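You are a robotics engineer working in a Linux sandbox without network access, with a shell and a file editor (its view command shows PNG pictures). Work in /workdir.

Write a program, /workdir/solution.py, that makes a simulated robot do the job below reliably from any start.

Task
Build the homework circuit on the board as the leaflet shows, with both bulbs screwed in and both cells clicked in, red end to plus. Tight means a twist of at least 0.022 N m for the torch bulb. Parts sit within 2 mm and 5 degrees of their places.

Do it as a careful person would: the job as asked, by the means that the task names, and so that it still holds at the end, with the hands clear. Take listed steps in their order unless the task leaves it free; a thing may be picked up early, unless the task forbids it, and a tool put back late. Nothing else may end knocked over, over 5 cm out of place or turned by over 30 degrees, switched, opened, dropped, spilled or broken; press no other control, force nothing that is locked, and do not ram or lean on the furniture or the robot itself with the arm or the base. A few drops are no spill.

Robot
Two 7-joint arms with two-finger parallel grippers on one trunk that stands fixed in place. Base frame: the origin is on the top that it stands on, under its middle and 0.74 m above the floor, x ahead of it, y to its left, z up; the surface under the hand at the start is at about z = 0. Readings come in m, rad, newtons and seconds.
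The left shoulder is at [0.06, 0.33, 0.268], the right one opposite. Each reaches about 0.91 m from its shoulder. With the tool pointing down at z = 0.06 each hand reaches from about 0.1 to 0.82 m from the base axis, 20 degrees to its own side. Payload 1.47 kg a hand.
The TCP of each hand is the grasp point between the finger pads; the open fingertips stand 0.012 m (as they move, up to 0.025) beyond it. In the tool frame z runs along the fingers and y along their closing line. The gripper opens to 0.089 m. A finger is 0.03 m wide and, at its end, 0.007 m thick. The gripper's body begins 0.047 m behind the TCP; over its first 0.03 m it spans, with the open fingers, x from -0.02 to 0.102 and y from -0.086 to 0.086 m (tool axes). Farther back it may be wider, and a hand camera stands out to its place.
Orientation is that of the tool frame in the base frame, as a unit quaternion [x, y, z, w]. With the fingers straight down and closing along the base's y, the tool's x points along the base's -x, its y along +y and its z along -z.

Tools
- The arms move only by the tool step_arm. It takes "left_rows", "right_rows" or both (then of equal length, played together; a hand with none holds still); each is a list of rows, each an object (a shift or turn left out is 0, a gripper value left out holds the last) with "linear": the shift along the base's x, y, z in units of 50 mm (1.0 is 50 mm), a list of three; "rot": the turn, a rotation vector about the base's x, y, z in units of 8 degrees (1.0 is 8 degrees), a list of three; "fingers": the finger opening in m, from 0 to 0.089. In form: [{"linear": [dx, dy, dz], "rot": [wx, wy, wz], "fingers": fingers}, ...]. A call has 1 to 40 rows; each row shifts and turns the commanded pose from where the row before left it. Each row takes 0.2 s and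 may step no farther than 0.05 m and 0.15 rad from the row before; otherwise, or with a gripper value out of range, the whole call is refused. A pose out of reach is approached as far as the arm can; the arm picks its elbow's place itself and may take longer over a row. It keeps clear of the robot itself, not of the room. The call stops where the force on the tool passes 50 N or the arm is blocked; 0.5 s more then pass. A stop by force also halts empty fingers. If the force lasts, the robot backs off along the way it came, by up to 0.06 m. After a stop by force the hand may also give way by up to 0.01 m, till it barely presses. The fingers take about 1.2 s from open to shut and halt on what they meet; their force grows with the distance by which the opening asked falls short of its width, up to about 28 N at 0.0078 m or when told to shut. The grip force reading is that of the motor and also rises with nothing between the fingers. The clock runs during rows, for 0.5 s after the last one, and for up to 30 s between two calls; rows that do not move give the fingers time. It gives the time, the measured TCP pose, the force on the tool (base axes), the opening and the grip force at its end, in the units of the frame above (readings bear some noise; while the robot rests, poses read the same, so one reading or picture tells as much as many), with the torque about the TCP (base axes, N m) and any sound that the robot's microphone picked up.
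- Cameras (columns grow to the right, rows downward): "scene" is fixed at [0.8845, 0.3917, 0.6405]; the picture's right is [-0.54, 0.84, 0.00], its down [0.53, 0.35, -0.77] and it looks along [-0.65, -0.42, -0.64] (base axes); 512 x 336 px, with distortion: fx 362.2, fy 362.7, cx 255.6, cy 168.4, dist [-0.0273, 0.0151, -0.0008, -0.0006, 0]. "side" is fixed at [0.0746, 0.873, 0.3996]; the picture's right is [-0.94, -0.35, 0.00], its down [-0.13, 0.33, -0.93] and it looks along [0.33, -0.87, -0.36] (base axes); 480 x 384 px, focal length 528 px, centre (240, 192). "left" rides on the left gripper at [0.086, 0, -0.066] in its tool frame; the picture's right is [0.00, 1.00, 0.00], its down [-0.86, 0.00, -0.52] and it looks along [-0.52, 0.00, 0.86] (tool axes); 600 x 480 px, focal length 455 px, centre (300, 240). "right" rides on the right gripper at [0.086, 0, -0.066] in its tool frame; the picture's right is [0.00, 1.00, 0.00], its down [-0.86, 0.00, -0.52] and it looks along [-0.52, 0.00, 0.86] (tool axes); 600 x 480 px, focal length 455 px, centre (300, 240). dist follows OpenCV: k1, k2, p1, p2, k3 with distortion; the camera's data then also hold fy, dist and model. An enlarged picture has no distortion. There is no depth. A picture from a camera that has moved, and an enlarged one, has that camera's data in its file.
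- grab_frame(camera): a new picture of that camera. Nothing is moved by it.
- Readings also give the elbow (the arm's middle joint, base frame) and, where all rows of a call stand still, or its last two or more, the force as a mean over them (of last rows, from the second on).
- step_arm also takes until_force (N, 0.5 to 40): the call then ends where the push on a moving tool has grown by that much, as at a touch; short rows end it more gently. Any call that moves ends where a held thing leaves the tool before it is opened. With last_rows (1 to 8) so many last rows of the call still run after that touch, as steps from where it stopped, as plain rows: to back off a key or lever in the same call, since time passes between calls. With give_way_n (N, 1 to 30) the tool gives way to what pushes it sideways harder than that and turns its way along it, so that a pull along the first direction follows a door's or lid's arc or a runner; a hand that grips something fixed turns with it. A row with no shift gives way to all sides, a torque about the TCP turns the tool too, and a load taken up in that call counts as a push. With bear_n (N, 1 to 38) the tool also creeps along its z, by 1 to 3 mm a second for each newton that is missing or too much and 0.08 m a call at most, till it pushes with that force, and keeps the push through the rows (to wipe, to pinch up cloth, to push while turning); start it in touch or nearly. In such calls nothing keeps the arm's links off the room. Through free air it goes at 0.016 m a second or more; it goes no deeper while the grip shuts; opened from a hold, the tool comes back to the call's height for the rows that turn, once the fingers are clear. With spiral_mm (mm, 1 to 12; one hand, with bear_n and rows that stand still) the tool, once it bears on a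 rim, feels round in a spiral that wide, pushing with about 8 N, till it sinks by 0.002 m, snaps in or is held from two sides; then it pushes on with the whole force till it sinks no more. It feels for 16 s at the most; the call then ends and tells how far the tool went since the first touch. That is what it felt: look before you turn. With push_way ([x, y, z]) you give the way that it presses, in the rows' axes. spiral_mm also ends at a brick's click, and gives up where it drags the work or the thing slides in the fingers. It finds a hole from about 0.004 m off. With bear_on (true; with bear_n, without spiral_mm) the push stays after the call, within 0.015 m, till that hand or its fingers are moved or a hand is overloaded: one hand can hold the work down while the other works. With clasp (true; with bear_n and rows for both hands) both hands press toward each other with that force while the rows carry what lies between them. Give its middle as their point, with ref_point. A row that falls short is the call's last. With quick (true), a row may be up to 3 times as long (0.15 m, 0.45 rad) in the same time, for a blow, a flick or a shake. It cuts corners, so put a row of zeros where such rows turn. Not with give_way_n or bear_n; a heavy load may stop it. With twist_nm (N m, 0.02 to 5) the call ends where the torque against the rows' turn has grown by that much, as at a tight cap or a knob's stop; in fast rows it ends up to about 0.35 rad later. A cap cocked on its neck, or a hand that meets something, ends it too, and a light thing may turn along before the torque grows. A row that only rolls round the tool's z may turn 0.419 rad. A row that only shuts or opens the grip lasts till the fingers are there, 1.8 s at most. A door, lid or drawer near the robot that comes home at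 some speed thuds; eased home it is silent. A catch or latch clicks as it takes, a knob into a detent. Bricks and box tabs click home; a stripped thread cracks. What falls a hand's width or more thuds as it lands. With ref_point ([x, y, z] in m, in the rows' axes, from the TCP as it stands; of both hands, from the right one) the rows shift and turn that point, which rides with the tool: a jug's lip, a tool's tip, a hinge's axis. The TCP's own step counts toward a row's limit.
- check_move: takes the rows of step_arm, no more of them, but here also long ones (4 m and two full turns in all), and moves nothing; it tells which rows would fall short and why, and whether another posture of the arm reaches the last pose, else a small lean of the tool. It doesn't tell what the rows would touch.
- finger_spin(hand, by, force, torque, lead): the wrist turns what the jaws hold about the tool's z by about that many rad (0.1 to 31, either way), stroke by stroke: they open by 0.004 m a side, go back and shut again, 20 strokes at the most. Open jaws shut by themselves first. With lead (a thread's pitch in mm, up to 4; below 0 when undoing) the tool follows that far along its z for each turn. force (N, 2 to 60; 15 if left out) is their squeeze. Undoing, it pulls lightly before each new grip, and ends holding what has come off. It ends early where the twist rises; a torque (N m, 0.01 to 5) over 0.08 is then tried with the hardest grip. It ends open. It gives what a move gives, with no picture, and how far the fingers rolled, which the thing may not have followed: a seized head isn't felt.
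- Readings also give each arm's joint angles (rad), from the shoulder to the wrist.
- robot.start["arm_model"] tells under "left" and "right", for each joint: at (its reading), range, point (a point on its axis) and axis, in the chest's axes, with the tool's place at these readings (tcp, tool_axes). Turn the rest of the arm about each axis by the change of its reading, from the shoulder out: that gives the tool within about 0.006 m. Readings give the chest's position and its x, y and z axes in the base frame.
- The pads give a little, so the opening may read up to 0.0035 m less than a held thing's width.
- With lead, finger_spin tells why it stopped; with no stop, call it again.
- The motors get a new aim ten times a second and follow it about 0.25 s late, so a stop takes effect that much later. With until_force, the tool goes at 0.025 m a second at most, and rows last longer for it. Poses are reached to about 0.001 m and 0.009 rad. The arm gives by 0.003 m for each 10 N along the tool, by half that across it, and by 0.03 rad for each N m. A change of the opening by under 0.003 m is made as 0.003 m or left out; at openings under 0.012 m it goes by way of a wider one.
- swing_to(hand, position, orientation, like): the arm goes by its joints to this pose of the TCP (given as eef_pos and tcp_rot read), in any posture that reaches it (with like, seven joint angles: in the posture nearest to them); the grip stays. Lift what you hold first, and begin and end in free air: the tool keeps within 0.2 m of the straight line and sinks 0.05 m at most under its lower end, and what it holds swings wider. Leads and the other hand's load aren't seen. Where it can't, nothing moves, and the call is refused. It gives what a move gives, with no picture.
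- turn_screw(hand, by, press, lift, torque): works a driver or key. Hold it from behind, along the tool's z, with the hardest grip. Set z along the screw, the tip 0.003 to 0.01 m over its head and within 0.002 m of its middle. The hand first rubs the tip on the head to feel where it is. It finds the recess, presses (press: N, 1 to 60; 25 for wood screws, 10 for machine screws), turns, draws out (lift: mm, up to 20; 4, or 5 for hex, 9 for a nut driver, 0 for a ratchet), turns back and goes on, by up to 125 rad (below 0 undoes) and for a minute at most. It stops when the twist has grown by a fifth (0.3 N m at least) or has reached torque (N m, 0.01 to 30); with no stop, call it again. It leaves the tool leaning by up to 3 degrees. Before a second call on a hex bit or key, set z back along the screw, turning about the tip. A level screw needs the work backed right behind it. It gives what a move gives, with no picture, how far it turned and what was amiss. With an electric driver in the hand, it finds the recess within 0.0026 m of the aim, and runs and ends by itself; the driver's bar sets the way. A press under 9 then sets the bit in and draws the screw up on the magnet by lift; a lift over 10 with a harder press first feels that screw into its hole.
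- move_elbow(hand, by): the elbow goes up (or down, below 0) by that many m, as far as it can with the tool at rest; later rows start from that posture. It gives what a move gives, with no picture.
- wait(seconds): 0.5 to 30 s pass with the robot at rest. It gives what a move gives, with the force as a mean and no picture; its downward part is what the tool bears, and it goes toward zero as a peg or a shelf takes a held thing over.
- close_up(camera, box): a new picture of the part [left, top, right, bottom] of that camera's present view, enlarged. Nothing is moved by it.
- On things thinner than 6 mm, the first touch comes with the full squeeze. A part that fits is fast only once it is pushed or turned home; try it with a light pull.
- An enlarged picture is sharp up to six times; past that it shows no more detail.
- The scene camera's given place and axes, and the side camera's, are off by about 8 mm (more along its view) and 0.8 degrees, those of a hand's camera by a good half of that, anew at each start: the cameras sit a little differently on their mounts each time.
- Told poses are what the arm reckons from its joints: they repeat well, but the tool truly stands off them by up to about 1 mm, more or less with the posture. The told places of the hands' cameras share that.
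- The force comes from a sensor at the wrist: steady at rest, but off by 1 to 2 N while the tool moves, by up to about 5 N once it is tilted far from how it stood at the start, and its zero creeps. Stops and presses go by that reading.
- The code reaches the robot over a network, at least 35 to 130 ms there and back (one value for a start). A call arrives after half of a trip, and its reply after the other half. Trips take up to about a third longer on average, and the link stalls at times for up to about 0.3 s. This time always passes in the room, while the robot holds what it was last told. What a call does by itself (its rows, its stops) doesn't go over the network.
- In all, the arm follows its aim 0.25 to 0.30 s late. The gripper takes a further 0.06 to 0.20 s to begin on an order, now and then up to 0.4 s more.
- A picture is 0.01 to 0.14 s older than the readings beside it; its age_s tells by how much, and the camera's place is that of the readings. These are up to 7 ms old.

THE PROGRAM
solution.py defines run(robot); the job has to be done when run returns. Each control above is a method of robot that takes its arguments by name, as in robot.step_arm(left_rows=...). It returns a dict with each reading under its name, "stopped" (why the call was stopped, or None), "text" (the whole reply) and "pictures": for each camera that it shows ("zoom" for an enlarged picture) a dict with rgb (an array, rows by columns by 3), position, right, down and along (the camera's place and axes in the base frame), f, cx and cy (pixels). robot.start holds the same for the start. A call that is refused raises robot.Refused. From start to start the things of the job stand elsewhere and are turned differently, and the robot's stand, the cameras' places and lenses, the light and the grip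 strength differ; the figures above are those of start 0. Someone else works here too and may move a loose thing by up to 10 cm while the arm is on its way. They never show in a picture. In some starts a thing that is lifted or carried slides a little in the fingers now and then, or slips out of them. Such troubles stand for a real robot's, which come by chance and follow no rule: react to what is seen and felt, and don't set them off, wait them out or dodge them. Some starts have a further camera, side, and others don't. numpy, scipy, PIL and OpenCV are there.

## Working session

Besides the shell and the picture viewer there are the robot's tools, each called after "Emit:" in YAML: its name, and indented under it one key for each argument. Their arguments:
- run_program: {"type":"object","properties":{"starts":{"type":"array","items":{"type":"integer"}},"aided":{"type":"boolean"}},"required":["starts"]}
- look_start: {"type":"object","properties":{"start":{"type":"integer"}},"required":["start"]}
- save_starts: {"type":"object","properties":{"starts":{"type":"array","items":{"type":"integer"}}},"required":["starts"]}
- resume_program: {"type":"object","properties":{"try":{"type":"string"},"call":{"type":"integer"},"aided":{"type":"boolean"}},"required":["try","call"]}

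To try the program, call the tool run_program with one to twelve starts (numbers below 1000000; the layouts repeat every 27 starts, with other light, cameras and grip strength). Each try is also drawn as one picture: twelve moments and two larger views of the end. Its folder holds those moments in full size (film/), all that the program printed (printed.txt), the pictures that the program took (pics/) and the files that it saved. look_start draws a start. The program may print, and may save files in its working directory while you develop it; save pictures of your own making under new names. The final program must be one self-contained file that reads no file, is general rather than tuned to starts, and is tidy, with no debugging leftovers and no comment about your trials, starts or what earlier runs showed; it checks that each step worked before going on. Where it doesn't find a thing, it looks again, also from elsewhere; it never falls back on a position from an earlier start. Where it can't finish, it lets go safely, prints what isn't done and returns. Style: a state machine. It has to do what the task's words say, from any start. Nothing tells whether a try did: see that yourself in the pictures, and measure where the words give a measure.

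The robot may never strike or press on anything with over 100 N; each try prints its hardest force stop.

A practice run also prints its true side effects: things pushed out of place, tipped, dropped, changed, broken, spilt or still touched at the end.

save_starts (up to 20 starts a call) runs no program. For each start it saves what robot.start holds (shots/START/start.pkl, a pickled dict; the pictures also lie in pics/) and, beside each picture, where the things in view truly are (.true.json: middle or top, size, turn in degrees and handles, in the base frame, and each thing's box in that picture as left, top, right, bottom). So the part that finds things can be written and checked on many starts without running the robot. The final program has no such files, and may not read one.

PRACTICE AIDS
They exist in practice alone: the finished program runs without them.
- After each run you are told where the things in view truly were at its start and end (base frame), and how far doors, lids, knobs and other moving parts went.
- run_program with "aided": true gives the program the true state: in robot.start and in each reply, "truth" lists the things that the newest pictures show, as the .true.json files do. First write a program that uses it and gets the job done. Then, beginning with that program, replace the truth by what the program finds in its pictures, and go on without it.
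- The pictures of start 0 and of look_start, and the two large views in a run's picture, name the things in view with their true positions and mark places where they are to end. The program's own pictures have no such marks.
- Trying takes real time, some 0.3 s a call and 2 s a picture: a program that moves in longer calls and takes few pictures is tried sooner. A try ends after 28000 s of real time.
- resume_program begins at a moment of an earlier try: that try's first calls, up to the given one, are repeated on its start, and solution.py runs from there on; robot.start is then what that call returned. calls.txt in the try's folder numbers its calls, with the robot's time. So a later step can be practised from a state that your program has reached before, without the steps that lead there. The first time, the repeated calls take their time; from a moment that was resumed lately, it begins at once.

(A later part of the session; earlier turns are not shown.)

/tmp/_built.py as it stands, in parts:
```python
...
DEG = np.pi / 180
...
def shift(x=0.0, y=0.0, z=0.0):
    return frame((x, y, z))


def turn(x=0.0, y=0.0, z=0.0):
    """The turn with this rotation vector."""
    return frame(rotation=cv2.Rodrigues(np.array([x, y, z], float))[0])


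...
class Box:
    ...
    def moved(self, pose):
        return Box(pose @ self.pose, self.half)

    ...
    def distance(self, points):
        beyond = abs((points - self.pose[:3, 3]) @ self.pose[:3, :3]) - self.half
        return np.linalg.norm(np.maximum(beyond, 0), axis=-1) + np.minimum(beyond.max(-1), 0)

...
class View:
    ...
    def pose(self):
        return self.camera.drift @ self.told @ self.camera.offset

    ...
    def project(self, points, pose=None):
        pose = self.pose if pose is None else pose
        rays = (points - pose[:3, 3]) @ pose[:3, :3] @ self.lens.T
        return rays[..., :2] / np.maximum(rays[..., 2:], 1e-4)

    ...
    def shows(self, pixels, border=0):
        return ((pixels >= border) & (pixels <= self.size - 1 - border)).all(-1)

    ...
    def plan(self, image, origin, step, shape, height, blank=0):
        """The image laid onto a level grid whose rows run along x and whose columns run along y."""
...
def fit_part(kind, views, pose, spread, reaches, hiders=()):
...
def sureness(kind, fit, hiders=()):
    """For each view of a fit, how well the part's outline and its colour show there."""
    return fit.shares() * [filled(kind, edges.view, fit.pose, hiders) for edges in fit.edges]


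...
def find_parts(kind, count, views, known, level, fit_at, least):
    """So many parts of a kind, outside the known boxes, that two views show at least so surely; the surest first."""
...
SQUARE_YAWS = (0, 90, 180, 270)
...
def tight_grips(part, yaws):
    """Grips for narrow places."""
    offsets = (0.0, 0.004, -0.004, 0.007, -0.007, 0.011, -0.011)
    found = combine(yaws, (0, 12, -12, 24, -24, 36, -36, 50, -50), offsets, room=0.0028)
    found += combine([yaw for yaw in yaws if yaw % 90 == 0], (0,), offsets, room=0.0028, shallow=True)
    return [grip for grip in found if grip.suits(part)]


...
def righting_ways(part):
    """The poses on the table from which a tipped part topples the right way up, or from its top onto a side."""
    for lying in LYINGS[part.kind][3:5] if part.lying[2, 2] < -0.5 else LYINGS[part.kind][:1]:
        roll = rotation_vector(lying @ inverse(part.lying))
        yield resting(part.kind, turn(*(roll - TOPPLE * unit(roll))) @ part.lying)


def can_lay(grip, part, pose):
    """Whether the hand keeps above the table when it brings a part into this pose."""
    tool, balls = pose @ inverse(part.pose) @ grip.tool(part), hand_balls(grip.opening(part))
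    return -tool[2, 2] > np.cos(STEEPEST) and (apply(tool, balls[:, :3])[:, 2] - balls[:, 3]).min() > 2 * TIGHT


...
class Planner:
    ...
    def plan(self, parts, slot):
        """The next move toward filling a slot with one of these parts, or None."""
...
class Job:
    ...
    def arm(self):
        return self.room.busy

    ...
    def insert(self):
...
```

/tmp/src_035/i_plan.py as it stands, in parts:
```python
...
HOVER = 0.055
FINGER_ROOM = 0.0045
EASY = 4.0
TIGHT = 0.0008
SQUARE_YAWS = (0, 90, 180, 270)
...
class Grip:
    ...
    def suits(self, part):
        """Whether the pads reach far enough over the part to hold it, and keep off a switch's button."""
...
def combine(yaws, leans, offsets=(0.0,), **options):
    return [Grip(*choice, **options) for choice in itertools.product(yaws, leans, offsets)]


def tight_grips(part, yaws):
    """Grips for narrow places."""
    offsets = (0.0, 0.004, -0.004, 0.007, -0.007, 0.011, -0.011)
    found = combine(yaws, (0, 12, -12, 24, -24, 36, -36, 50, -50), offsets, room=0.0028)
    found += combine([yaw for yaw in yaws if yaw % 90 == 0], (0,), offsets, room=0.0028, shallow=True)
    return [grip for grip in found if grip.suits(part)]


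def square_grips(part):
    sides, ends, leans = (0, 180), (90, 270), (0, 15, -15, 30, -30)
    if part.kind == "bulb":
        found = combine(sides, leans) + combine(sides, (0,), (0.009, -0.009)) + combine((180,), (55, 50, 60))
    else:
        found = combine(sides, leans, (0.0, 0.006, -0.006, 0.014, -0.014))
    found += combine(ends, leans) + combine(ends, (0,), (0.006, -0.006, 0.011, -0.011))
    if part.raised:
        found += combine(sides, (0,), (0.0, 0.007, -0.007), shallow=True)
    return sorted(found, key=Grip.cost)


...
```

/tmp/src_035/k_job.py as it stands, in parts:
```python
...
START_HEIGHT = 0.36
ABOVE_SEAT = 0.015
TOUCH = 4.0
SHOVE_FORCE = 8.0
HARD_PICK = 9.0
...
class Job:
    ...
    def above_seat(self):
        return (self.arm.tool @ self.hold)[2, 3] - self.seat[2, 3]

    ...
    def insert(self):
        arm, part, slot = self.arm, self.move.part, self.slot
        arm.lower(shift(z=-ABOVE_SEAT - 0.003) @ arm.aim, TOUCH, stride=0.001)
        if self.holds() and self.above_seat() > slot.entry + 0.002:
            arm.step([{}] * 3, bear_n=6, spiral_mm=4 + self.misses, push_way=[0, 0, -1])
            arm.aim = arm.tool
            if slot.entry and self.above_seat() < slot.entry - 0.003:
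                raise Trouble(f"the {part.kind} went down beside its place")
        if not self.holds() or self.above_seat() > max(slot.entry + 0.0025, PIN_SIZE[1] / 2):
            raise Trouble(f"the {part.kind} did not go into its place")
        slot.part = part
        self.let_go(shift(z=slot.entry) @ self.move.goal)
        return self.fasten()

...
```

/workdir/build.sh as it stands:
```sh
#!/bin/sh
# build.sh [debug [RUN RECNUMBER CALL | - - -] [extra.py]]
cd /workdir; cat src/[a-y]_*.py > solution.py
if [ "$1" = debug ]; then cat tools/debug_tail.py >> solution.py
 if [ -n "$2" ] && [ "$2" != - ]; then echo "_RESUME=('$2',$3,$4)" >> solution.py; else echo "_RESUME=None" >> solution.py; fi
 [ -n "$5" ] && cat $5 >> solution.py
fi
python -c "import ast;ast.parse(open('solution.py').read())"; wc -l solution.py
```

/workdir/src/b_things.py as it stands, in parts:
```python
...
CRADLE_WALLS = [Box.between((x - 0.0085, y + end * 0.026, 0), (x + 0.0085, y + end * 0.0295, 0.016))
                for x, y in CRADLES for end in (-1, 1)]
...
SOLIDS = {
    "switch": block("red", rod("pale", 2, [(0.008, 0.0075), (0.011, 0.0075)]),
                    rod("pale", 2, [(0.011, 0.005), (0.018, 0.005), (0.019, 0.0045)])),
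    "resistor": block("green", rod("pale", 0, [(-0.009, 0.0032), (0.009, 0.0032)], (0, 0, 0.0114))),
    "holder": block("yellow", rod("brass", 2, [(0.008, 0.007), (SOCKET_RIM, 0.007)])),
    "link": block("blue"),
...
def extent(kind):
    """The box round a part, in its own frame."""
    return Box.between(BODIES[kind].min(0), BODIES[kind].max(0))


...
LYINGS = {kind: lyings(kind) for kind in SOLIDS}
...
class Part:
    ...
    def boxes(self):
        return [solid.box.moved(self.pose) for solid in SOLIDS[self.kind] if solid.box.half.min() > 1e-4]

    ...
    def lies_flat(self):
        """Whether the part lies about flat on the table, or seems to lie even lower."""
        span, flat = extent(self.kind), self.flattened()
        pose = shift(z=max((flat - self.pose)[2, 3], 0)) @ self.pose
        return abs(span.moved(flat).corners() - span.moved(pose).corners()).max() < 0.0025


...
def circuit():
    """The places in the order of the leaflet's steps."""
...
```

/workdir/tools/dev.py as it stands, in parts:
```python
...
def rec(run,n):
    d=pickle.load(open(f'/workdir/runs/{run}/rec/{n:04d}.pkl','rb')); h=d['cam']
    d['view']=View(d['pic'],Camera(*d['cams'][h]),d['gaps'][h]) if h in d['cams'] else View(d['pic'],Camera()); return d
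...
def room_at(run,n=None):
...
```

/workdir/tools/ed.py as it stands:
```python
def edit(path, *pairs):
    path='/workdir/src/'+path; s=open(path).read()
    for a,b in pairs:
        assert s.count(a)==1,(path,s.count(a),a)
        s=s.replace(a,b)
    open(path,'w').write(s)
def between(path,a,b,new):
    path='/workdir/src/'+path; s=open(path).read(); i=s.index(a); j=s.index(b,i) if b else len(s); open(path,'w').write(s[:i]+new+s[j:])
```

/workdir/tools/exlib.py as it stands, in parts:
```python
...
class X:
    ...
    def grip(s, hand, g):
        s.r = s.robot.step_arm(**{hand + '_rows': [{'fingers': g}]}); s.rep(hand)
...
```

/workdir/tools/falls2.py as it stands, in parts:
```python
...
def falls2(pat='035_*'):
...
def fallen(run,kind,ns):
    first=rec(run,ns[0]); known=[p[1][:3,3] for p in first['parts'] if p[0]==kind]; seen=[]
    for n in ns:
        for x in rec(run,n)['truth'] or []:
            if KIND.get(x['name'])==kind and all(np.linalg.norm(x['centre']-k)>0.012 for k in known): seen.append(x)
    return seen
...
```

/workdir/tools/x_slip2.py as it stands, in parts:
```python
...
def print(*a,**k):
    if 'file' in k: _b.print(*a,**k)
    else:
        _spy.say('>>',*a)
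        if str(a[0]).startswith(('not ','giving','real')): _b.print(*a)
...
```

```bash
cd /workdir; cat > tools/bulbfind.py <<'E'
import sys; sys.path.insert(0,'/workdir/tools')
from falls2 import *
for run,line,kind,ns in falls2('035_*'):
    if kind!='bulb' or (sys.argv[1:] and '%s:%d'%(run[-3:],line) not in sys.argv[1:]): continue
    s=fallen(run,kind,ns); t=s[-1]; R=[rec(run,n) for n in ns if rec(run,n)['state']=='search']
    known=[b for p in R[0]['parts'] for b in Part(*p).boxes()]+[b.moved(R[0]['board']) for b in CRADLE_WALLS]
    out='%s:%d tilt %d n=%d'%(run[-3:],line,t['tilt'],len(R))
    for count in sorted({3,min(len(R),21)}):
        V=[r['view'] for r in R[:count]]; t0=time.time(); got='none'
        for level in (0,.014):
            P=find_parts(kind,1,V,known,level,fit_fallen_bulb,0.65)
            if P:
                p=P[0]; vs=[v for v in V if v.shows(v.project(p.pose[:3,3]),15)]; hid=[b for b in known if b.distance(p.pose[:3,3])<.07]
                f=fit_part(kind,vs,p.pose,np.full(6,1e-6),(.002,),hid); su=np.sort(sureness(kind,f,hid))[::-1][:3]
                got='lvl %.3f err %s tilt %.0f sure %s'%(level,np.round((extent(kind).moved(p.pose).pose[:3,3]-t['centre'])*1000).astype(int),np.arccos(-p.pose[2,0])/DEG,np.round(su,2)); break
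        out+=' | %d: %s %.0fs'%(count,got,time.time()-t0)
    print(out,flush=True)
E
python tools/bulbfind.py
```

```text
145:600 tilt 93 n=6 | 3: lvl 0.000 err [0 0 0] tilt 93 sure [1.   1.   0.98] 0s | 6: lvl 0.000 err [0 0 0] tilt 93 sure [1. 1. 1.] 0s
145:635 tilt 93 n=24 | 3: none 5s | 21: lvl 0.000 err [ 0  0 -1] tilt 92 sure [0.91 0.89 0.87] 34s
145:756 tilt 79 n=6 | 3: lvl 0.000 err [0 0 0] tilt 80 sure [1. 1. 1.] 0s | 6: lvl 0.000 err [0 0 0] tilt 80 sure [1. 1. 1.] 0s
145:793 tilt 93 n=24 | 3: lvl 0.000 err [ 0  0 -1] tilt 89 sure [0.85 0.8  0.77] 3s | 21: lvl 0.000 err [0 0 0] tilt 93 sure [0.96 0.94 0.89] 1s
146:549 tilt 93 n=6 | 3: lvl 0.000 err [1 1 0] tilt 93 sure [1. 1. 1.] 0s | 6: lvl 0.000 err [1 1 0] tilt 93 sure [1. 1. 1.] 0s
146:584 tilt 93 n=32 | 3: lvl 0.014 err [12 -2  0] tilt 96 sure [0.66 0.65 0.62] 6s | 21: lvl 0.000 err [ 65 -38  -7] tilt 96 sure [0.85 0.7  0.7 ] 36s
147:698 tilt 180 n=35 | 3: lvl 0.000 err [ 0  0 -1] tilt 180 sure [0.91 0.91 0.71] 2s | 21: lvl 0.000 err [ 0  0 -1] tilt 180 sure [0.91 0.89 0.89] 32s
147:765 tilt 93 n=6 | 3: lvl 0.000 err [0 1 0] tilt 93 sure [1. 1. 1.] 0s | 6: lvl 0.000 err [0 1 0] tilt 93 sure [1. 1. 1.] 0s
148:580 tilt 93 n=6 | 3: lvl 0.000 err [-1 -1  0] tilt 93 sure [1. 1. 1.] 0s | 6: lvl 0.000 err [-1 -1 -1] tilt 93 sure [1. 1. 1.] 0s
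148:612 tilt 79 n=6 | 3: lvl 0.000 err [-1  0  0] tilt 81 sure [0.95 0.91 0.91] 3s | 6: lvl 0.000 err [-1  0  0] tilt 79 sure [0.98 0.95 0.93] 1s
148:686 tilt 93 n=6 | 3: lvl 0.000 err [-1  0  0] tilt 93 sure [1.   1.   0.98] 0s | 6: lvl 0.000 err [-1  0  0] tilt 93 sure [1.   1.   0.98] 0s
148:721 tilt 79 n=6 | 3: lvl 0.000 err [-1  0  0] tilt 81 sure [1.   1.   0.98] 0s | 6: lvl 0.000 err [-1  0  0] tilt 80 sure [1. 1. 1.] 0s
149:608 tilt 135 n=24 | 3: lvl 0.014 err [ 9  0 -6] tilt 74 sure [0.67 0.55 0.53] 7s | 21: lvl 0.000 err [ 61 102 -16] tilt 108 sure [0.83 0.74 0.46] 36s
149:844 tilt 93 n=6 | 3: lvl 0.000 err [0 0 0] tilt 93 sure [1.   1.   0.98] 0s | 6: lvl 0.000 err [0 0 0] tilt 93 sure [1. 1. 1.] 0s
149:879 tilt 93 n=6 | 3: lvl 0.000 err [0 0 0] tilt 93 sure [1. 1. 1.] 0s | 6: lvl 0.000 err [0 0 0] tilt 93 sure [1. 1. 1.] 0s
150:508 tilt 180 n=32 | 3: lvl 0.000 err [ 0  0 -1] tilt 180 sure [0.91 0.91 0.89] 1s | 21: lvl 0.000 err [ 0  0 -1] tilt 180 sure [0.98 0.95 0.91] 1s
151:546 tilt 93 n=24 | 3: none 5s | 21: lvl 0.000 err [ 0 -1  0] tilt 93 sure [1. 1. 1.] 0s
151:600 tilt 79 n=6 | 3: lvl 0.000 err [ 0 -1  0] tilt 81 sure [1.   1.   0.93] 0s | 6: lvl 0.000 err [0 0 0] tilt 80 sure [1. 1. 1.] 0s
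151:744 tilt 79 n=6 | 3: lvl 0.000 err [1 0 0] tilt 80 sure [1. 1. 1.] 0s | 6: lvl 0.000 err [ 1 -1  0] tilt 80 sure [1. 1. 1.] 0s
151:776 tilt 93 n=6 | 3: lvl 0.000 err [1 0 0] tilt 93 sure [1. 1. 1.] 0s | 6: lvl 0.000 err [1 0 0] tilt 93 sure [1. 1. 1.] 0s
152:626 tilt 93 n=6 | 3: lvl 0.000 err [1 0 0] tilt 93 sure [1.   1.   0.98] 0s | 6: lvl 0.000 err [0 1 0] tilt 93 sure [1. 1. 1.] 0s
152:722 tilt 93 n=6 | 3: lvl 0.000 err [0 1 0] tilt 94 sure [0.94 0.85 0.82] 4s | 6: lvl 0.000 err [ 0  1 -1] tilt 94 sure [0.98 0.98 0.96] 0s
153:682 tilt 180 n=70 | 3: lvl 0.000 err [ 1  0 -1] tilt 180 sure [0.91 0.91 0.85] 2s | 21: lvl 0.000 err [ 1  0 -1] tilt 180 sure [0.98 0.93 0.91] 2s
```

```bash
cd /workdir; cat > /tmp/t1.py <<'E'
import sys; sys.path.insert(0,'/workdir/tools')
from falls2 import *
for run,line,kind,ns in falls2('035_*'):
    if '%s:%d'%(run[-3:],line) not in ('147:698','150:508','153:682'): continue
    t=fallen(run,kind,ns)[-1]; room=room_at(run,ns[0]); pl=Planner(room)
    part=Part('bulb',shift(*t['centre'][:2])@turn(z=0.3)@LYINGS['bulb'][1]); room.parts.append(part)
    slot=[s for s in circuit() if s.kind=='bulb'][0]; t0=time.time()
    print(run,part.tipped,part.raised,part.lies_flat(),len(tight_grips(part,SQUARE_YAWS)),[[ (g.yaw,g.lean,g.offset,g.shallow) for g in tight_grips(part,SQUARE_YAWS) if can_lay(g,part,w)] for w in righting_ways(part)])
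    m=pl.plan([part],slot)
    print(m and (m.arm.hand,m.grip,round(m.pick.cost,1),round(m.place.cost,1),m.goal[:3,3],m.goal[:3,0]),round(time.time()-t0))
E
python /tmp/t1.py
```

```text
035_start147 True False True 122 [[(0, 0, -0.011, False), (0, 0, -0.007, True), (0, 0, -0.011, True)]]
('right', Grip(yaw=0, lean=0, offset=-0.011, shallow=False, room=0.0028), np.float64(4.9), np.float64(1.9), array([ 0.42 , -0.012,  0.01 ]), array([0.   , 0.883, 0.469])) 2
035_start150 True False True 122 [[(0, 0, -0.011, False), (0, 0, -0.007, True), (0, 0, -0.011, True)]]
('right', Grip(yaw=0, lean=0, offset=-0.011, shallow=False, room=0.0028), np.float64(3.6), np.float64(3.9), array([0.216, 0.093, 0.01 ]), array([-0.441, -0.765,  0.469])) 2
035_start153 True False True 122 [[(0, 0, -0.011, False), (0, 0, -0.007, True), (0, 0, -0.011, True)]]
('right', Grip(yaw=0, lean=0, offset=-0.011, shallow=False, room=0.0028), np.float64(3.6), np.float64(3.9), array([0.216, 0.094, 0.01 ]), array([-0.441, -0.765,  0.469])) 2
```

```bash
cd /workdir; cat tools/debug_tail.py; sed -n 505,516p runs/035_start150/log.txt | cut -c1-200; sed -n 680,690p runs/035_start153/log.txt | cut -c1-200
```

```text
# ---- DEBUG ----
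import zlib as _z, pickle as _pk, time as _tm, os as _os
_KIND={'blue link':'link','red switch block':'switch','green resistor block':'resistor','yellow bulb holder':'holder','red-tipped cell':'cell','torch bulb':'bulb'}
class _Spy:
    def __init__(s,robot):
        s.r=robot; s.start=robot.start; s.Refused=robot.Refused; s.n=0; s.job=None; s.state=''; s.log=open('log.txt','w',buffering=1); s.t0=_tm.time(); s.truth=None; s.pics=0
        _os.makedirs('rec',exist_ok=True); _pk.dump(dict(robot.start),open('rec/start.pkl','wb'))
    def say(s,*a): print(*a,file=s.log)
    def __getattr__(s,name):
        def f(**k):
            s.n+=1
            try: r=getattr(s.r,name)(**k)
            except s.Refused as e:
                s.say(s.n,name,'REFUSED',e,{a:np.round(b,3).tolist() for a,b in k.items() if a in('position','like')},'from',s.job.arm.posture.tolist(),'self',_selfroom(s.job.arm,k['like']) if 'like' in k else '')
                s.n-=1; raise
            j=s.job
            if name=='check_move': s.say(s.n,name,r['text'][:20],r['text'][-150:]); return r
            if name in('grab_frame','close_up'):
                s.truth=r.get('truth'); s.pics+=1
                m=j.move
                _pk.dump(dict(n=s.n,state=s.state,cam=k['camera'],pic=list(r['pictures'].values())[0],truth=s.truth,hold=j.hold,board=j.room.board,
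                    cams={a.hand:(a.camera.offset,a.camera.gains,a.camera.mount.copy(),a.camera.drift) for a in j.arms},gaps={a.hand:a.gap for a in j.arms},tools={a.hand:a.tool for a in j.arms},aims={a.hand:a.aim for a in j.arms},postures={a.hand:a.posture for a in j.arms},
                    parts=[(p.kind,p.pose) for p in j.room.parts],part=m and (m.part.kind,m.part.pose),goal=getattr(m,'goal',None),grip=tuple(vars(m.grip).values()) if hasattr(m,'grip') else None),open('rec/%04d.pkl'%s.n,'wb'))
                s.say(s.n,name,k['camera'])
            else:
                h=k.get('hand') or ('left' if 'left_rows' in k else 'right')
                o={a:b for a,b in k.items() if a not in('hand','position','orientation','like','left_rows','right_rows')}
                heard=[l for l in r['text'].split('\n') if l.startswith('heard') or 'since the first' in l or 'rolled' in l or 'strokes' in l]
                if name=='swing_to':
                    sr=_selfroom(j.arm,k['like']); dq=abs(r[h+'_joint angles']-np.array(k['like'])).max()
                    if min(sr)<0.018 or dq>0.1: s.say(s.n,'swing',h[0],np.round(k['position'],3),'self',sr,'dq %.2f'%dq)
                if name not in('swing_to','wait') or r['stopped'] or heard:
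                    s.say(s.n,name,h[0],len(k.get(h+'_rows',())),o or '',np.round(r[h+'_eef_pos'],4).tolist(),'F',np.round(r[h+'_contact_force'],1).tolist(),'gap',r[h+'_finger_gap'],r[h+'_gripper_force'],r['stopped'] or '',*heard)
            return r
        return f
def _selfroom(arm,q):
    c,r=arm.chain.balls(np.array([q]),hand_balls(arm.gap)); c=c[0]
    d=np.linalg.norm(c[LOWER_ARM,None]-c[UPPER_ARM],axis=-1)-r[LOWER_ARM,None]-r[UPPER_ARM]
    return [round(float(x),3) for x in (arm.room.fixed_clearance(c[8:],r[8:]).min(),d.min())]
def print(*a,**k):
    import builtins
    if 'file' not in k: _spy.say('>>',*a)
    builtins.print(*a,**k)
def _true(kind,near):
    t=_spy.truth
    c=[x for x in (t or []) if _KIND.get(x['name'])==kind]
    return min(c,key=lambda x:np.linalg.norm(np.array(x['centre'])-near),default=None)
def _wrap_state(name):
    g=getattr(Job,name)
    def f(self):
        _spy.state=name; m=self.move
        _spy.say('==',name,'t=%.0f'%(_tm.time()-_spy.t0),*([m.part.kind,m.arm.hand,m.grip,'slot' if m.slot else 'TABLE','cost %.1f'%m.cost,np.round(m.part.pose[:3,3],3),'->',np.round(m.goal[:3,3],3)] if name=='approach' else [m.part.kind,m.arm.hand,'DRAG' if m.presses else 'PUSH',np.round(m.part.pose[:3,3],3),np.round(m.stroke,3),'tool',np.round(m.start.tool[:3,3],3),np.round(m.start.tool[:3,2],2)] if name=='shove' else []))
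        if name=='choose' and not _os.path.exists('rec/room.pkl'): _dump_room(self)
        return g(self)
    f.__name__=name; setattr(Job,name,f)
for _n in 'get_bearings survey choose shove approach search grasp carry lay_down align insert check screw recover finish inspect put_aside press make_room let_down'.split():
    if hasattr(Job,_n): _wrap_state(_n)
_fp=fit_part
def fit_part(kind,views,pose,*a,**k):
    fit=_fp(kind,views,pose,*a,**k)
    if _spy.state not in('survey','search','inspect'):
        d=inverse(pose)@fit.pose; t=_true(kind,fit.pose[:3,3])
        _spy.say('   part',kind,'hits %d/%d sure %.2f'%(fit.hits()[0],fit.edges[0].sought,sureness(kind,fit,*a[2:3])[0]),'moved',np.round(d[:3,3]*1000,1),np.round(rotation_vector(d)/DEG,1),*(['err',np.round((fit.pose[:3,3]-t['centre']+(0,0,{'switch':.0055,'resistor':.0033,'holder':.005}.get(kind,0)))*1000,1),'yaw %.1f/%s'%(heading(fit.pose)/DEG,t['yaw'])] if t else []))
    return fit
_fb=fit_board
def fit_board(view,pose,*a,**k):
    fit=_fb(view,pose,*a,**k); d=inverse(pose)@fit.pose
    if _spy.state not in('inspect',): _spy.say('   board share %.2f n %d'%(fit.share,fit.edges[0].sought),'moved',np.round(d[:3,3]*1000,1),np.round(rotation_vector(d)/DEG,2))
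    return fit
_cal=calibrate
def calibrate(fits):
    b=_cal(fits); _spy.say('   calibrated',np.round(b[:3,3],4),round(heading(b)/DEG,2),[(np.round(a.camera.offset[:3,3]*1000,1),np.round(rotation_vector(a.camera.offset)/DEG,2),np.round(a.camera.drift[:2,3]*1000,1)) for a in _spy.job.arms],np.round([np.median(abs(f.edges[0].misses(b))) for f in fits],1)); return b
def _dump_room(job): _pk.dump(dict(heights=job.room.heights,to_wood=job.room.to_wood,votes=_z.compress(_pk.dumps((job.room.free,job.room.blocked,job.room.lighter)),1),origin=job.room.origin,board=job.room.board,parts=[(p.kind,p.pose) for p in job.room.parts],rests=[a.rest for a in job.arms]),open('rec/room.pkl','wb'))
_hi=Scout.height_in
def _height_in(self,slot,views):
    h=_hi(self,slot,views); _spy.say('   height',slot.kind,h and round(h*1000,1)); return h
Scout.height_in=_height_in
def run(robot):
    global _spy
    _spy=_Spy(robot)
    if _RESUME:
        base='/workdir/runs/%s/rec/'%_RESUME[0]; ld=lambda f:_pk.load(open(base+f,'rb')); _spy.start=ld('start.pkl'); _pk.dump(_spy.start,open('rec/start.pkl','wb'))
    job=_spy.job=Job(_spy)
    if _RESUME:
        r=ld('room.pkl'); d=ld('%04d.pkl'%_RESUME[1]); room=job.room; room.expect(r['board']); room.heights=r['heights']; room.to_wood=r['to_wood']; room.measure()
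        if 'votes' in r: room.free,room.blocked,room.lighter=_pk.loads(_z.decompress(r['votes']))
        room.origin=r['origin']
        room.parts=[Part(*p) for p in d['parts']]; job.surveyed=True; _spy.n=_RESUME[2]
        for a,q in zip(job.arms,r['rests']):
            a.rest=q; a.reply=robot.start if a.hand+'_eef_pos' in robot.start else robot.wait(seconds=0.5); a.aim=a.tool; a.camera=Camera(*d["cams"][a.hand],readings=20*(len(d["cams"][a.hand])>2)); a.allow_for_drift()
            if abs(a.posture-q).max()>0.1: room.busy=a
        for sl in job.slots:
            for p in room.parts:
                if p.kind==sl.kind and np.linalg.norm(p.pose[:3,3]-(room.board@sl.pose)[:3,3])<0.006: sl.part=p; sl.done=True
        job.get_bearings=_START(job) if '_START' in globals() else job.choose
    try: job.run()
    finally:
        _dump_room(job)
    print('real %.0f s, %d calls, %d pictures'%(_tm.time()-_spy.t0,_spy.n,_spy.pics))
548 step_arm l 2  [0.2011, -0.2598, 0.0281] F [-0.2, 0.5, 0.2] gap 0.0293 21.2 
550 grab_frame left
551 step_arm l 7  [0.2094, -0.2485, 0.0839] F [0.2, 0.3, -0.5] gap 0.0293 20.8 
FALL bulb [ 0.184 -0.152  0.062]
553 step_arm l 1  [0.1838, -0.1586, 0.0827] F [0.3, -0.2, -0.1] gap 0.0413 0.1 
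554 step_arm l 2  [0.1838, -0.1586, 0.0828] F [0.3, -0.1, -0.4] gap 0.0413 0.1 
555 step_arm l 1  [0.1838, -0.1586, 0.0828] F [0.5, -0.1, -0.2] gap 0.0062 0.0 
556 step_arm l 2  [0.1837, -0.1586, 0.0828] F [0.4, -0.2, -0.2] gap 0.0062 0.1 
>> carry: forced fall
== recover t=925
>> the bulb has slipped out of the fingers
== search t=925
789 grab_frame left
790 step_arm l 7  [0.1741, -0.2011, 0.0838] F [0.1, 0.0, -0.3] gap 0.0293 16.1 
FALL bulb [ 0.16  -0.149  0.064]
792 step_arm l 1  [0.1562, -0.1461, 0.085] F [0.0, -0.1, -0.3] gap 0.0413 0.0 
793 step_arm l 2  [0.1562, -0.1461, 0.085] F [0.1, -0.2, -0.4] gap 0.0413 0.1 
794 step_arm l 1  [0.1563, -0.1461, 0.085] F [0.0, -0.2, -0.4] gap 0.0067 0.1 
795 step_arm l 2  [0.1563, -0.1461, 0.085] F [0.1, -0.2, -0.4] gap 0.0067 0.2 
>> carry: forced fall
== recover t=1448
>> the bulb has slipped out of the fingers
== search t=1448
```

```bash
cd /workdir; cat > /tmp/e2.py <<'E'
import sys; sys.path.insert(0,'/workdir/tools')
from ed import *
edit('i_plan.py',
('''    offsets = (0.0, 0.004, -0.004, 0.007, -0.007, 0.011, -0.011)
''','''    offsets = (0.0, 0.004, -0.004, 0.007, -0.007, 0.011, -0.011, 0.015, -0.015, 0.02, -0.02)
'''))
E
python /tmp/e2.py
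cat > /tmp/t2.py <<'E'
import sys; sys.path.insert(0,'/workdir/tools')
from falls2 import *
for run,n in (('035_start145',1439),('035_start152',1442)):
    room=room_at(run,n); pl=Planner(room)
    cells=[p for p in room.parts if p.kind=='cell' and p.pose[2,3]<0.012 and p.pose[0,3]<0.15]
    for part in cells:
        slot=[s for s in circuit() if s.kind=='cell'][0]; t0=time.time()
        m=pl.plan([part],slot)
        print(run,part.pose[:3,3],part.pose[:3,0],m and (m.arm.hand,m.grip,round(m.pick.cost,1),round(m.place.cost,1),m.goal[:3,3],m.goal[:3,0]),round(time.time()-t0))
for k in SOLIDS:
    for l in LYINGS[k]:
        p=Part(k,l); G=[g for g in tight_grips(p,range(0,360,15)) if abs(g.offset)>.012]
        print(k,np.round(l[2,:3]),len(G),sorted({(g.yaw%180,g.shallow,abs(g.offset)) for g in G})[:9])
E
python /tmp/t2.py
```

```text
035_start145 [ 0.146 -0.354  0.007] [ 0.847 -0.531  0.   ] ('right', Grip(yaw=180, lean=-36, offset=-0.02, shallow=False, room=0.0028), np.float64(2.9), np.float64(1.9), array([ 0.22 , -0.11 ,  0.007]), array([-0.5  ,  0.866,  0.   ])) 2
035_start152 [0.034 0.054 0.007] [-0.418  0.908  0.   ] None 1
switch [0. 0. 1.] 308 [(0, False, 0.015), (0, False, 0.02), (0, True, 0.015), (0, True, 0.02), (15, False, 0.015), (15, False, 0.02), (30, False, 0.015), (30, False, 0.02), (45, False, 0.015)]
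switch [-1.  0.  0.] 28 [(0, False, 0.015), (0, False, 0.02), (0, True, 0.015), (0, True, 0.02)]
switch [1. 0. 0.] 28 [(0, False, 0.015), (0, False, 0.02), (0, True, 0.015), (0, True, 0.02)]
switch [0. 1. 0.] 28 [(90, False, 0.015), (90, False, 0.02), (90, True, 0.015), (90, True, 0.02)]
switch [ 0. -1.  0.] 28 [(90, False, 0.015), (90, False, 0.02), (90, True, 0.015), (90, True, 0.02)]
switch [ 0.  0. -1.] 256 [(0, False, 0.015), (0, False, 0.02), (0, True, 0.015), (0, True, 0.02), (15, False, 0.015), (15, False, 0.02), (30, False, 0.015), (30, False, 0.02), (45, False, 0.015)]
resistor [0. 0. 1.] 308 [(0, False, 0.015), (0, False, 0.02), (0, True, 0.015), (0, True, 0.02), (15, False, 0.015), (15, False, 0.02), (30, False, 0.015), (30, False, 0.02), (45, False, 0.015)]
resistor [-1.  0.  0.] 256 [(0, False, 0.015), (0, False, 0.02), (0, True, 0.015), (0, True, 0.02), (15, False, 0.015), (15, False, 0.02), (30, False, 0.015), (30, False, 0.02), (45, False, 0.015)]
resistor [1. 0. 0.] 256 [(0, False, 0.015), (0, False, 0.02), (0, True, 0.015), (0, True, 0.02), (15, False, 0.015), (15, False, 0.02), (30, False, 0.015), (30, False, 0.02), (45, False, 0.015)]
resistor [0. 1. 0.] 256 [(0, False, 0.015), (0, False, 0.02), (0, True, 0.015), (0, True, 0.02), (15, False, 0.015), (15, False, 0.02), (30, False, 0.015), (30, False, 0.02), (45, False, 0.015)]
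resistor [ 0. -1.  0.] 256 [(0, False, 0.015), (0, False, 0.02), (0, True, 0.015), (0, True, 0.02), (15, False, 0.015), (15, False, 0.02), (30, False, 0.015), (30, False, 0.02), (45, False, 0.015)]
resistor [ 0.  0. -1.] 256 [(0, False, 0.015), (0, False, 0.02), (0, True, 0.015), (0, True, 0.02), (15, False, 0.015), (15, False, 0.02), (30, False, 0.015), (30, False, 0.02), (45, False, 0.015)]
holder [0. 0. 1.] 308 [(0, False, 0.015), (0, False, 0.02), (0, True, 0.015), (0, True, 0.02), (15, False, 0.015), (15, False, 0.02), (30, False, 0.015), (30, False, 0.02), (45, False, 0.015)]
holder [-1.  0.  0.] 256 [(0, False, 0.015), (0, False, 0.02), (0, True, 0.015), (0, True, 0.02), (15, False, 0.015), (15, False, 0.02), (30, False, 0.015), (30, False, 0.02), (45, False, 0.015)]
holder [1. 0. 0.] 256 [(0, False, 0.015), (0, False, 0.02), (0, True, 0.015), (0, True, 0.02), (15, False, 0.015), (15, False, 0.02), (30, False, 0.015), (30, False, 0.02), (45, False, 0.015)]
holder [0. 1. 0.] 256 [(0, False, 0.015), (0, False, 0.02), (0, True, 0.015), (0, True, 0.02), (15, False, 0.015), (15, False, 0.02), (30, False, 0.015), (30, False, 0.02), (45, False, 0.015)]
holder [ 0. -1.  0.] 256 [(0, False, 0.015), (0, False, 0.02), (0, True, 0.015), (0, True, 0.02), (15, False, 0.015), (15, False, 0.02), (30, False, 0.015), (30, False, 0.02), (45, False, 0.015)]
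holder [ 0.  0. -1.] 256 [(0, False, 0.015), (0, False, 0.02), (0, True, 0.015), (0, True, 0.02), (15, False, 0.015), (15, False, 0.02), (30, False, 0.015), (30, False, 0.02), (45, False, 0.015)]
link [0. 0. 1.] 308 [(0, False, 0.015), (0, False, 0.02), (0, True, 0.015), (0, True, 0.02), (15, False, 0.015), (15, False, 0.02), (30, False, 0.015), (30, False, 0.02), (45, False, 0.015)]
link [-1.  0.  0.] 256 [(0, False, 0.015), (0, False, 0.02), (0, True, 0.015), (0, True, 0.02), (15, False, 0.015), (15, False, 0.02), (30, False, 0.015), (30, False, 0.02), (45, False, 0.015)]
link [1. 0. 0.] 256 [(0, False, 0.015), (0, False, 0.02), (0, True, 0.015), (0, True, 0.02), (15, False, 0.015), (15, False, 0.02), (30, False, 0.015), (30, False, 0.02), (45, False, 0.015)]
link [0. 1. 0.] 256 [(0, False, 0.015), (0, False, 0.02), (0, True, 0.015), (0, True, 0.02), (15, False, 0.015), (15, False, 0.02), (30, False, 0.015), (30, False, 0.02), (45, False, 0.015)]
link [ 0. -1.  0.] 256 [(0, False, 0.015), (0, False, 0.02), (0, True, 0.015), (0, True, 0.02), (15, False, 0.015), (15, False, 0.02), (30, False, 0.015), (30, False, 0.02), (45, False, 0.015)]
link [ 0.  0. -1.] 256 [(0, False, 0.015), (0, False, 0.02), (0, True, 0.015), (0, True, 0.02), (15, False, 0.015), (15, False, 0.02), (30, False, 0.015), (30, False, 0.02), (45, False, 0.015)]
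cell [0. 0. 1.] 88 [(0, False, 0.015), (0, False, 0.02), (0, True, 0.015), (0, True, 0.02), (90, True, 0.015), (90, True, 0.02)]
cell [-1.  0.  0.] 16 [(0, True, 0.015), (0, True, 0.02), (90, True, 0.015), (90, True, 0.02)]
cell [1. 0. 0.] 16 [(0, True, 0.015), (0, True, 0.02), (90, True, 0.015), (90, True, 0.02)]
bulb [0. 0. 1.] 8 [(0, True, 0.015), (0, True, 0.02)]
bulb [1. 0. 0.] 8 [(0, True, 0.015), (0, True, 0.02)]
```

```bash
cd /workdir; cat > /tmp/e3.py <<'E'
import sys; sys.path.insert(0,'/workdir/tools')
from ed import *
between('i_plan.py','def tight_grips(','def square_grips(','''def tight_grips(part, yaws):
    """Grips for narrow places."""
    leans, offsets = (0, 12, -12, 24, -24, 36, -36, 50, -50), (0.0, 0.004, -0.004, 0.007, -0.007, 0.011, -0.011)
    found = combine(yaws, leans, offsets, room=TIGHT_FINGER_ROOM)
    found += combine([yaw for yaw in yaws if yaw % 90 == 0], (0,), offsets, room=TIGHT_FINGER_ROOM, shallow=True)
    if part.kind != "bulb" and not part.tipped:
        found += combine((0, 180), leans, (0.015, -0.015, 0.02, -0.02), room=TIGHT_FINGER_ROOM)
    return [grip for grip in found if grip.suits(part)]


''')
edit('i_plan.py',('FINGER_ROOM = 0.0045\n','FINGER_ROOM = 0.0045\nTIGHT_FINGER_ROOM = 0.0028\n'))
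E
python /tmp/e3.py; python /tmp/t2.py | head -2
grep -h -B14 -A6 "went down beside" runs/03*/log.txt | cut -c1-230 | head -120
```

```text
035_start145 [ 0.146 -0.354  0.007] [ 0.847 -0.531  0.   ] ('right', Grip(yaw=180, lean=-36, offset=-0.02, shallow=False, room=0.0028), np.float64(2.9), np.float64(1.9), array([ 0.22 , -0.11 ,  0.007]), array([-0.5  ,  0.866,  0.   ])) 2
035_start152 [0.034 0.054 0.007] [-0.418  0.908  0.   ] None 1
== align t=1568
963 grab_frame right
   part cell hits 25/46 sure 0.54 moved [-0.2  0.3 -0. ] [ 0. -0.  0.] err [-0.9 -0.7 -0.8] yaw -90.1/-90.0
   part cell hits 22/46 sure 0.48 moved [ 0.8  0.3 -2.2] [0.  1.3 0. ] err [-0.8 -1.8 -3. ] yaw -90.1/-90.0
   board share 0.96 n 57 moved [-0.   0.1  0.2] [ 0.11  0.04 -0.03]
964 step_arm r 10 {'until_force': 4.0} [0.3351, 0.0905, 0.0706] F [0.6, 1.4, -0.9] gap 0.014 27.8 
966 grab_frame right
   part cell hits 27/46 sure 0.59 moved [-0.2  0.3  0. ] [-0. -0.  0.] err [-0.1 -0.9 -1. ] yaw -90.2/-90.0
   part cell hits 26/45 sure 0.58 moved [ 0.3  0.3 -0.6] [-0.  -1.5  0. ] err [-0.1 -1.4 -1.6] yaw -90.1/-90.0
   board share 0.96 n 28 moved [ 0.  -0.3 -0.2] [-0.03 -0.01  0.02]
967 step_arm r 3 {'until_force': 4.0} [0.3336, 0.09, 0.0647] F [0.6, 1.4, -1.0] gap 0.014 27.8 
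== insert t=1577
968 step_arm r 19 {'until_force': 4.0} [0.334, 0.0905, 0.0545] F [0.5, 1.3, -1.0] gap 0.014 28.4 stopped in row 12 (right hand): the force on the tool changed by as much as was asked; the commanded pose now lies on the row's line,
969 step_arm r 3 {'bear_n': 6, 'spiral_mm': 4, 'push_way': [0, 0, -1]} [0.3346, 0.0897, 0.0443] F [1.5, 1.7, -1.3] gap 0.014 27.9 stopped in row 3 (right hand): it sank and bears again, or is held from two sides; the commanded pos
>> insert: the cell went down beside its place
== recover t=1589
970 step_arm r 5  [0.3347, 0.0894, 0.0744] F [0.5, 1.4, -0.9] gap 0.014 27.8  heard: pop
== carry t=1591
== align t=1592
973 grab_frame right
   part cell hits 22/46 sure 0.48 moved [-0.1  0.1 -0. ] [-0. -0.  0.] err [-0.7 -0.7 -0.1] yaw -90.2/-90.0
--
== align t=1093
674 grab_frame right
   part cell hits 36/45 sure 0.71 moved [-0.   0.2  0. ] [ 0.  0. -0.] err [0.2 0.1 0.2] yaw -90.2/-90.0
   part cell hits 37/45 sure 0.73 moved [-0.2  0.3 -0.2] [ 0.   0.2 -0. ] err [ 0.3  0.3 -0. ] yaw -90.2/-90.0
   board share 0.96 n 57 moved [ 0.1  0.3 -0.2] [-0.05 -0.11  0.02]
675 step_arm r 10 {'until_force': 4.0} [0.3854, 0.0689, 0.0703] F [0.4, -0.1, -0.6] gap 0.0139 27.7 
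677 grab_frame right
   part cell hits 35/44 sure 0.68 moved [-0.   0.2  0. ] [ 0.  0. -0.] err [-0.2 -0.4  0.4] yaw -90.3/-90.0
   part cell hits 38/45 sure 0.70 moved [-0.2  0.3 -0.2] [ 0.   0.6 -0. ] err [-0.1 -0.2  0.3] yaw -90.3/-90.0
   board share 0.94 n 35 moved [ 0.1  0.  -0.1] [-0.04 -0.02  0.01]
678 step_arm r 3 {'until_force': 4.0} [0.3855, 0.0693, 0.0644] F [0.6, -0.3, -0.5] gap 0.0139 27.8 
== insert t=1102
679 step_arm r 19 {'until_force': 4.0} [0.3857, 0.0694, 0.0548] F [0.3, -0.3, -0.6] gap 0.0139 28.3 stopped in row 12 (right hand): the force on the tool changed by as much as was asked; the commanded pose now lies on the row's li
680 step_arm r 3 {'bear_n': 6, 'spiral_mm': 4, 'push_way': [0, 0, -1]} [0.3853, 0.0684, 0.0448] F [1.0, 0.0, -1.2] gap 0.0139 28.1 stopped in row 3 (right hand): it sank and bears again, or is held from two sides; the commanded po
>> insert: the cell went down beside its place
== recover t=1110
681 step_arm r 5  [0.3852, 0.0689, 0.0753] F [0.3, -0.5, -1.0] gap 0.0139 27.9  heard: pop
== carry t=1112
== align t=1113
684 grab_frame right
   part cell hits 33/44 sure 0.53 moved [ 0. -0.  0.] [ 0.  0. -0.] err [ 0.2 -0.3  0.3] yaw -89.8/-90.0
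```

```bash
cd /workdir; cat > /tmp/e4.py <<'E'
import sys; sys.path.insert(0,'/workdir/tools')
from ed import *
edit('k_job.py',
('''            if slot.entry and self.above_seat() < slot.entry - 0.003:
''','''            if self.above_seat() < LOWEST_ENTRY.get(part.kind, -np.inf):
'''),
('''ABOVE_SEAT = 0.015
''','''ABOVE_SEAT = 0.015
LOWEST_ENTRY = {"cell": -0.002, "bulb": 0.001}
'''))
E
python /tmp/e4.py
sed -n 516,524p runs/035_start150/log.txt | cut -c1-160; grep -n -m3 -A3 "^55[5-9]" runs/035_start150/calls.txt | cut -c1-200; tail -3 runs/035_start150/calls.txt | cut -c1-200; ls runs/035_start150/rec | awk '$1>"0550"' | head -3; ls runs/035_start153/rec | awk '$1>"0790"' | head -3; ls runs/ | tail -24
```

```text
== search t=925
565 step_arm r 1  [0.1664, -0.1246, 0.2166] F [-0.4, -0.2, 0.7] gap 0.0889 0.0 
566 step_arm r 2  [0.1664, -0.1246, 0.2166] F [-0.4, -0.4, 0.8] gap 0.0889 0.2 
568 grab_frame right
572 grab_frame right
575 grab_frame right
   board share 0.98 n 100 moved [ 0.4 -0.4 -0.1] [ 0.01 -0.06 -0.  ]
   board share 0.96 n 108 moved [ 0.5 -0.  -0.2] [ 0.02 -0.06 -0.04]
   board share 1.00 n 96 moved [ 0.2 -0.1  0.1] [0.06 0.01 0.01]
555:555 843.8 s step_arm
556:556 844.8 s step_arm
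557:557 847.3 s swing_to
558-558 848.5 s swing_to
559-559 850.5 s swing_to
560-560 852.0 s swing_to
1647 2957.6 s swing_to
1648 2958.9 s swing_to
1649 2960.2 s swing_to
0550.pkl
0568.pkl
0572.pkl
0805.pkl
0810.pkl
0813.pkl
032_start115
032_start117
032_start120
033_start114
033_start117
034_start135
034_start136
034_start137
034_start138
034_start139
034_start140
034_start141
034_start142
034_start143
034_start144
035_start145
035_start146
035_start147
035_start148
035_start149
035_start150
035_start151
035_start152
035_start153
```

```bash
cd /workdir; cat > tools/x_search.py <<'E'
def _START(job):
    job.slot=[s for s in job.slots if not s.done][0]; job.last_seen=np.array([.184,-.152,0]); return job.search
E
./build.sh debug 035_start150 568 568 tools/x_search.py; sed -n 568p runs/035_start150/calls.txt
```

```text
2491 solution.py
568 863.4 s grab_frame
```

Emit:
resume_program:
  try: "035_start150"
  call: 568
  aided: true

```text
start 150: the program ran to its end; ended at 1472 s after 309 calls; force stops 0; side effects: none; picture: runs/036_start150/film.png
truly, at the start (base frame, m): blue link middle [0.35, 0.128, 0.008], turned 155.0 degrees; blue link middle [0.363, 0.199, 0.008], turned -67.0 degrees; blue link middle [0.241, 0.104, 0.008], turned -13.0 degrees; blue link middle [0.159, -0.083, 0.008], turned 133.0 degrees; blue link middle [0.105, 0.154, 0.008], turned -175.0 degrees; red switch block middle [0.169, -0.445, 0.014], turned 134.0 degrees; green resistor block middle [0.1, -0.023, 0.011], turned -167.0 degrees; yellow bulb holder middle [0.092, -0.175, 0.013], turned 14.0 degrees; yellow bulb holder middle [0.342, -0.237, 0.013], turned 1.0 degrees; torch bulb middle [0.387, -0.336, 0.012], turned -34.0 degrees; red-tipped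 cell middle [0.078, -0.072, 0.007], turned 163.0 degrees; torch bulb middle [0.2, -0.261, 0.007], turned -144.0 degrees; red-tipped cell middle [0.515, -0.336, 0.007], turned -36.0 degrees; circuit leaflet middle [0.575, -0.029, 0.133], turned -87.0 degrees; white plug middle [0.559, -0.49, 0.005], turned 0.0 degrees; bulb and cell rack middle [0.378, -0.332, 0.007], turned -81.0 degrees
truly, at the end (base frame, m): blue link middle [0.315, -0.01, 0.02], turned -90.0 degrees; blue link middle [0.35, 0.024, 0.02], turned 180.0 degrees; blue link middle [0.315, -0.15, 0.02], turned 90.0 degrees; blue link middle [0.28, -0.045, 0.02], turned 0.0 degrees; blue link middle [0.35, -0.185, 0.02], turned 180.0 degrees; red switch block middle [0.385, -0.15, 0.026], turned -90.0 degrees; green resistor block middle [0.28, -0.115, 0.023], turned 0.0 degrees; yellow bulb holder middle [0.245, -0.08, 0.025], turned -90.0 degrees; yellow bulb holder middle [0.315, -0.08, 0.025], turned 91.0 degrees; torch bulb middle [0.245, -0.08, 0.043], turned 126.0 degrees; red-tipped cell middle [0.385, -0.01, 0.023], turned -90.0 degrees; torch bulb middle [0.315, -0.08, 0.043], turned 116.0 degrees; red-tipped cell middle [0.385, -0.08, 0.023], turned -91.0 degrees; red crossbar middle [0.212, 0.77, 0.007], turned -90.0 degrees; pillar block middle [0.325, 0.722, 0.013], turned 0.0 degrees; white filling horn middle [0.311, 0.807, 0.013], turned -90.0 degrees
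the fingers did not get hold of the bulb
the fingers did not get hold of the bulb
grasp: the bulb did not come up with the hand: stopped in row 2 (right hand): the held thing left the tool; the commanded pose is now the measured one
the bulb has slipped out of the fingers
real 630 s, 877 calls, 51 pictures
```

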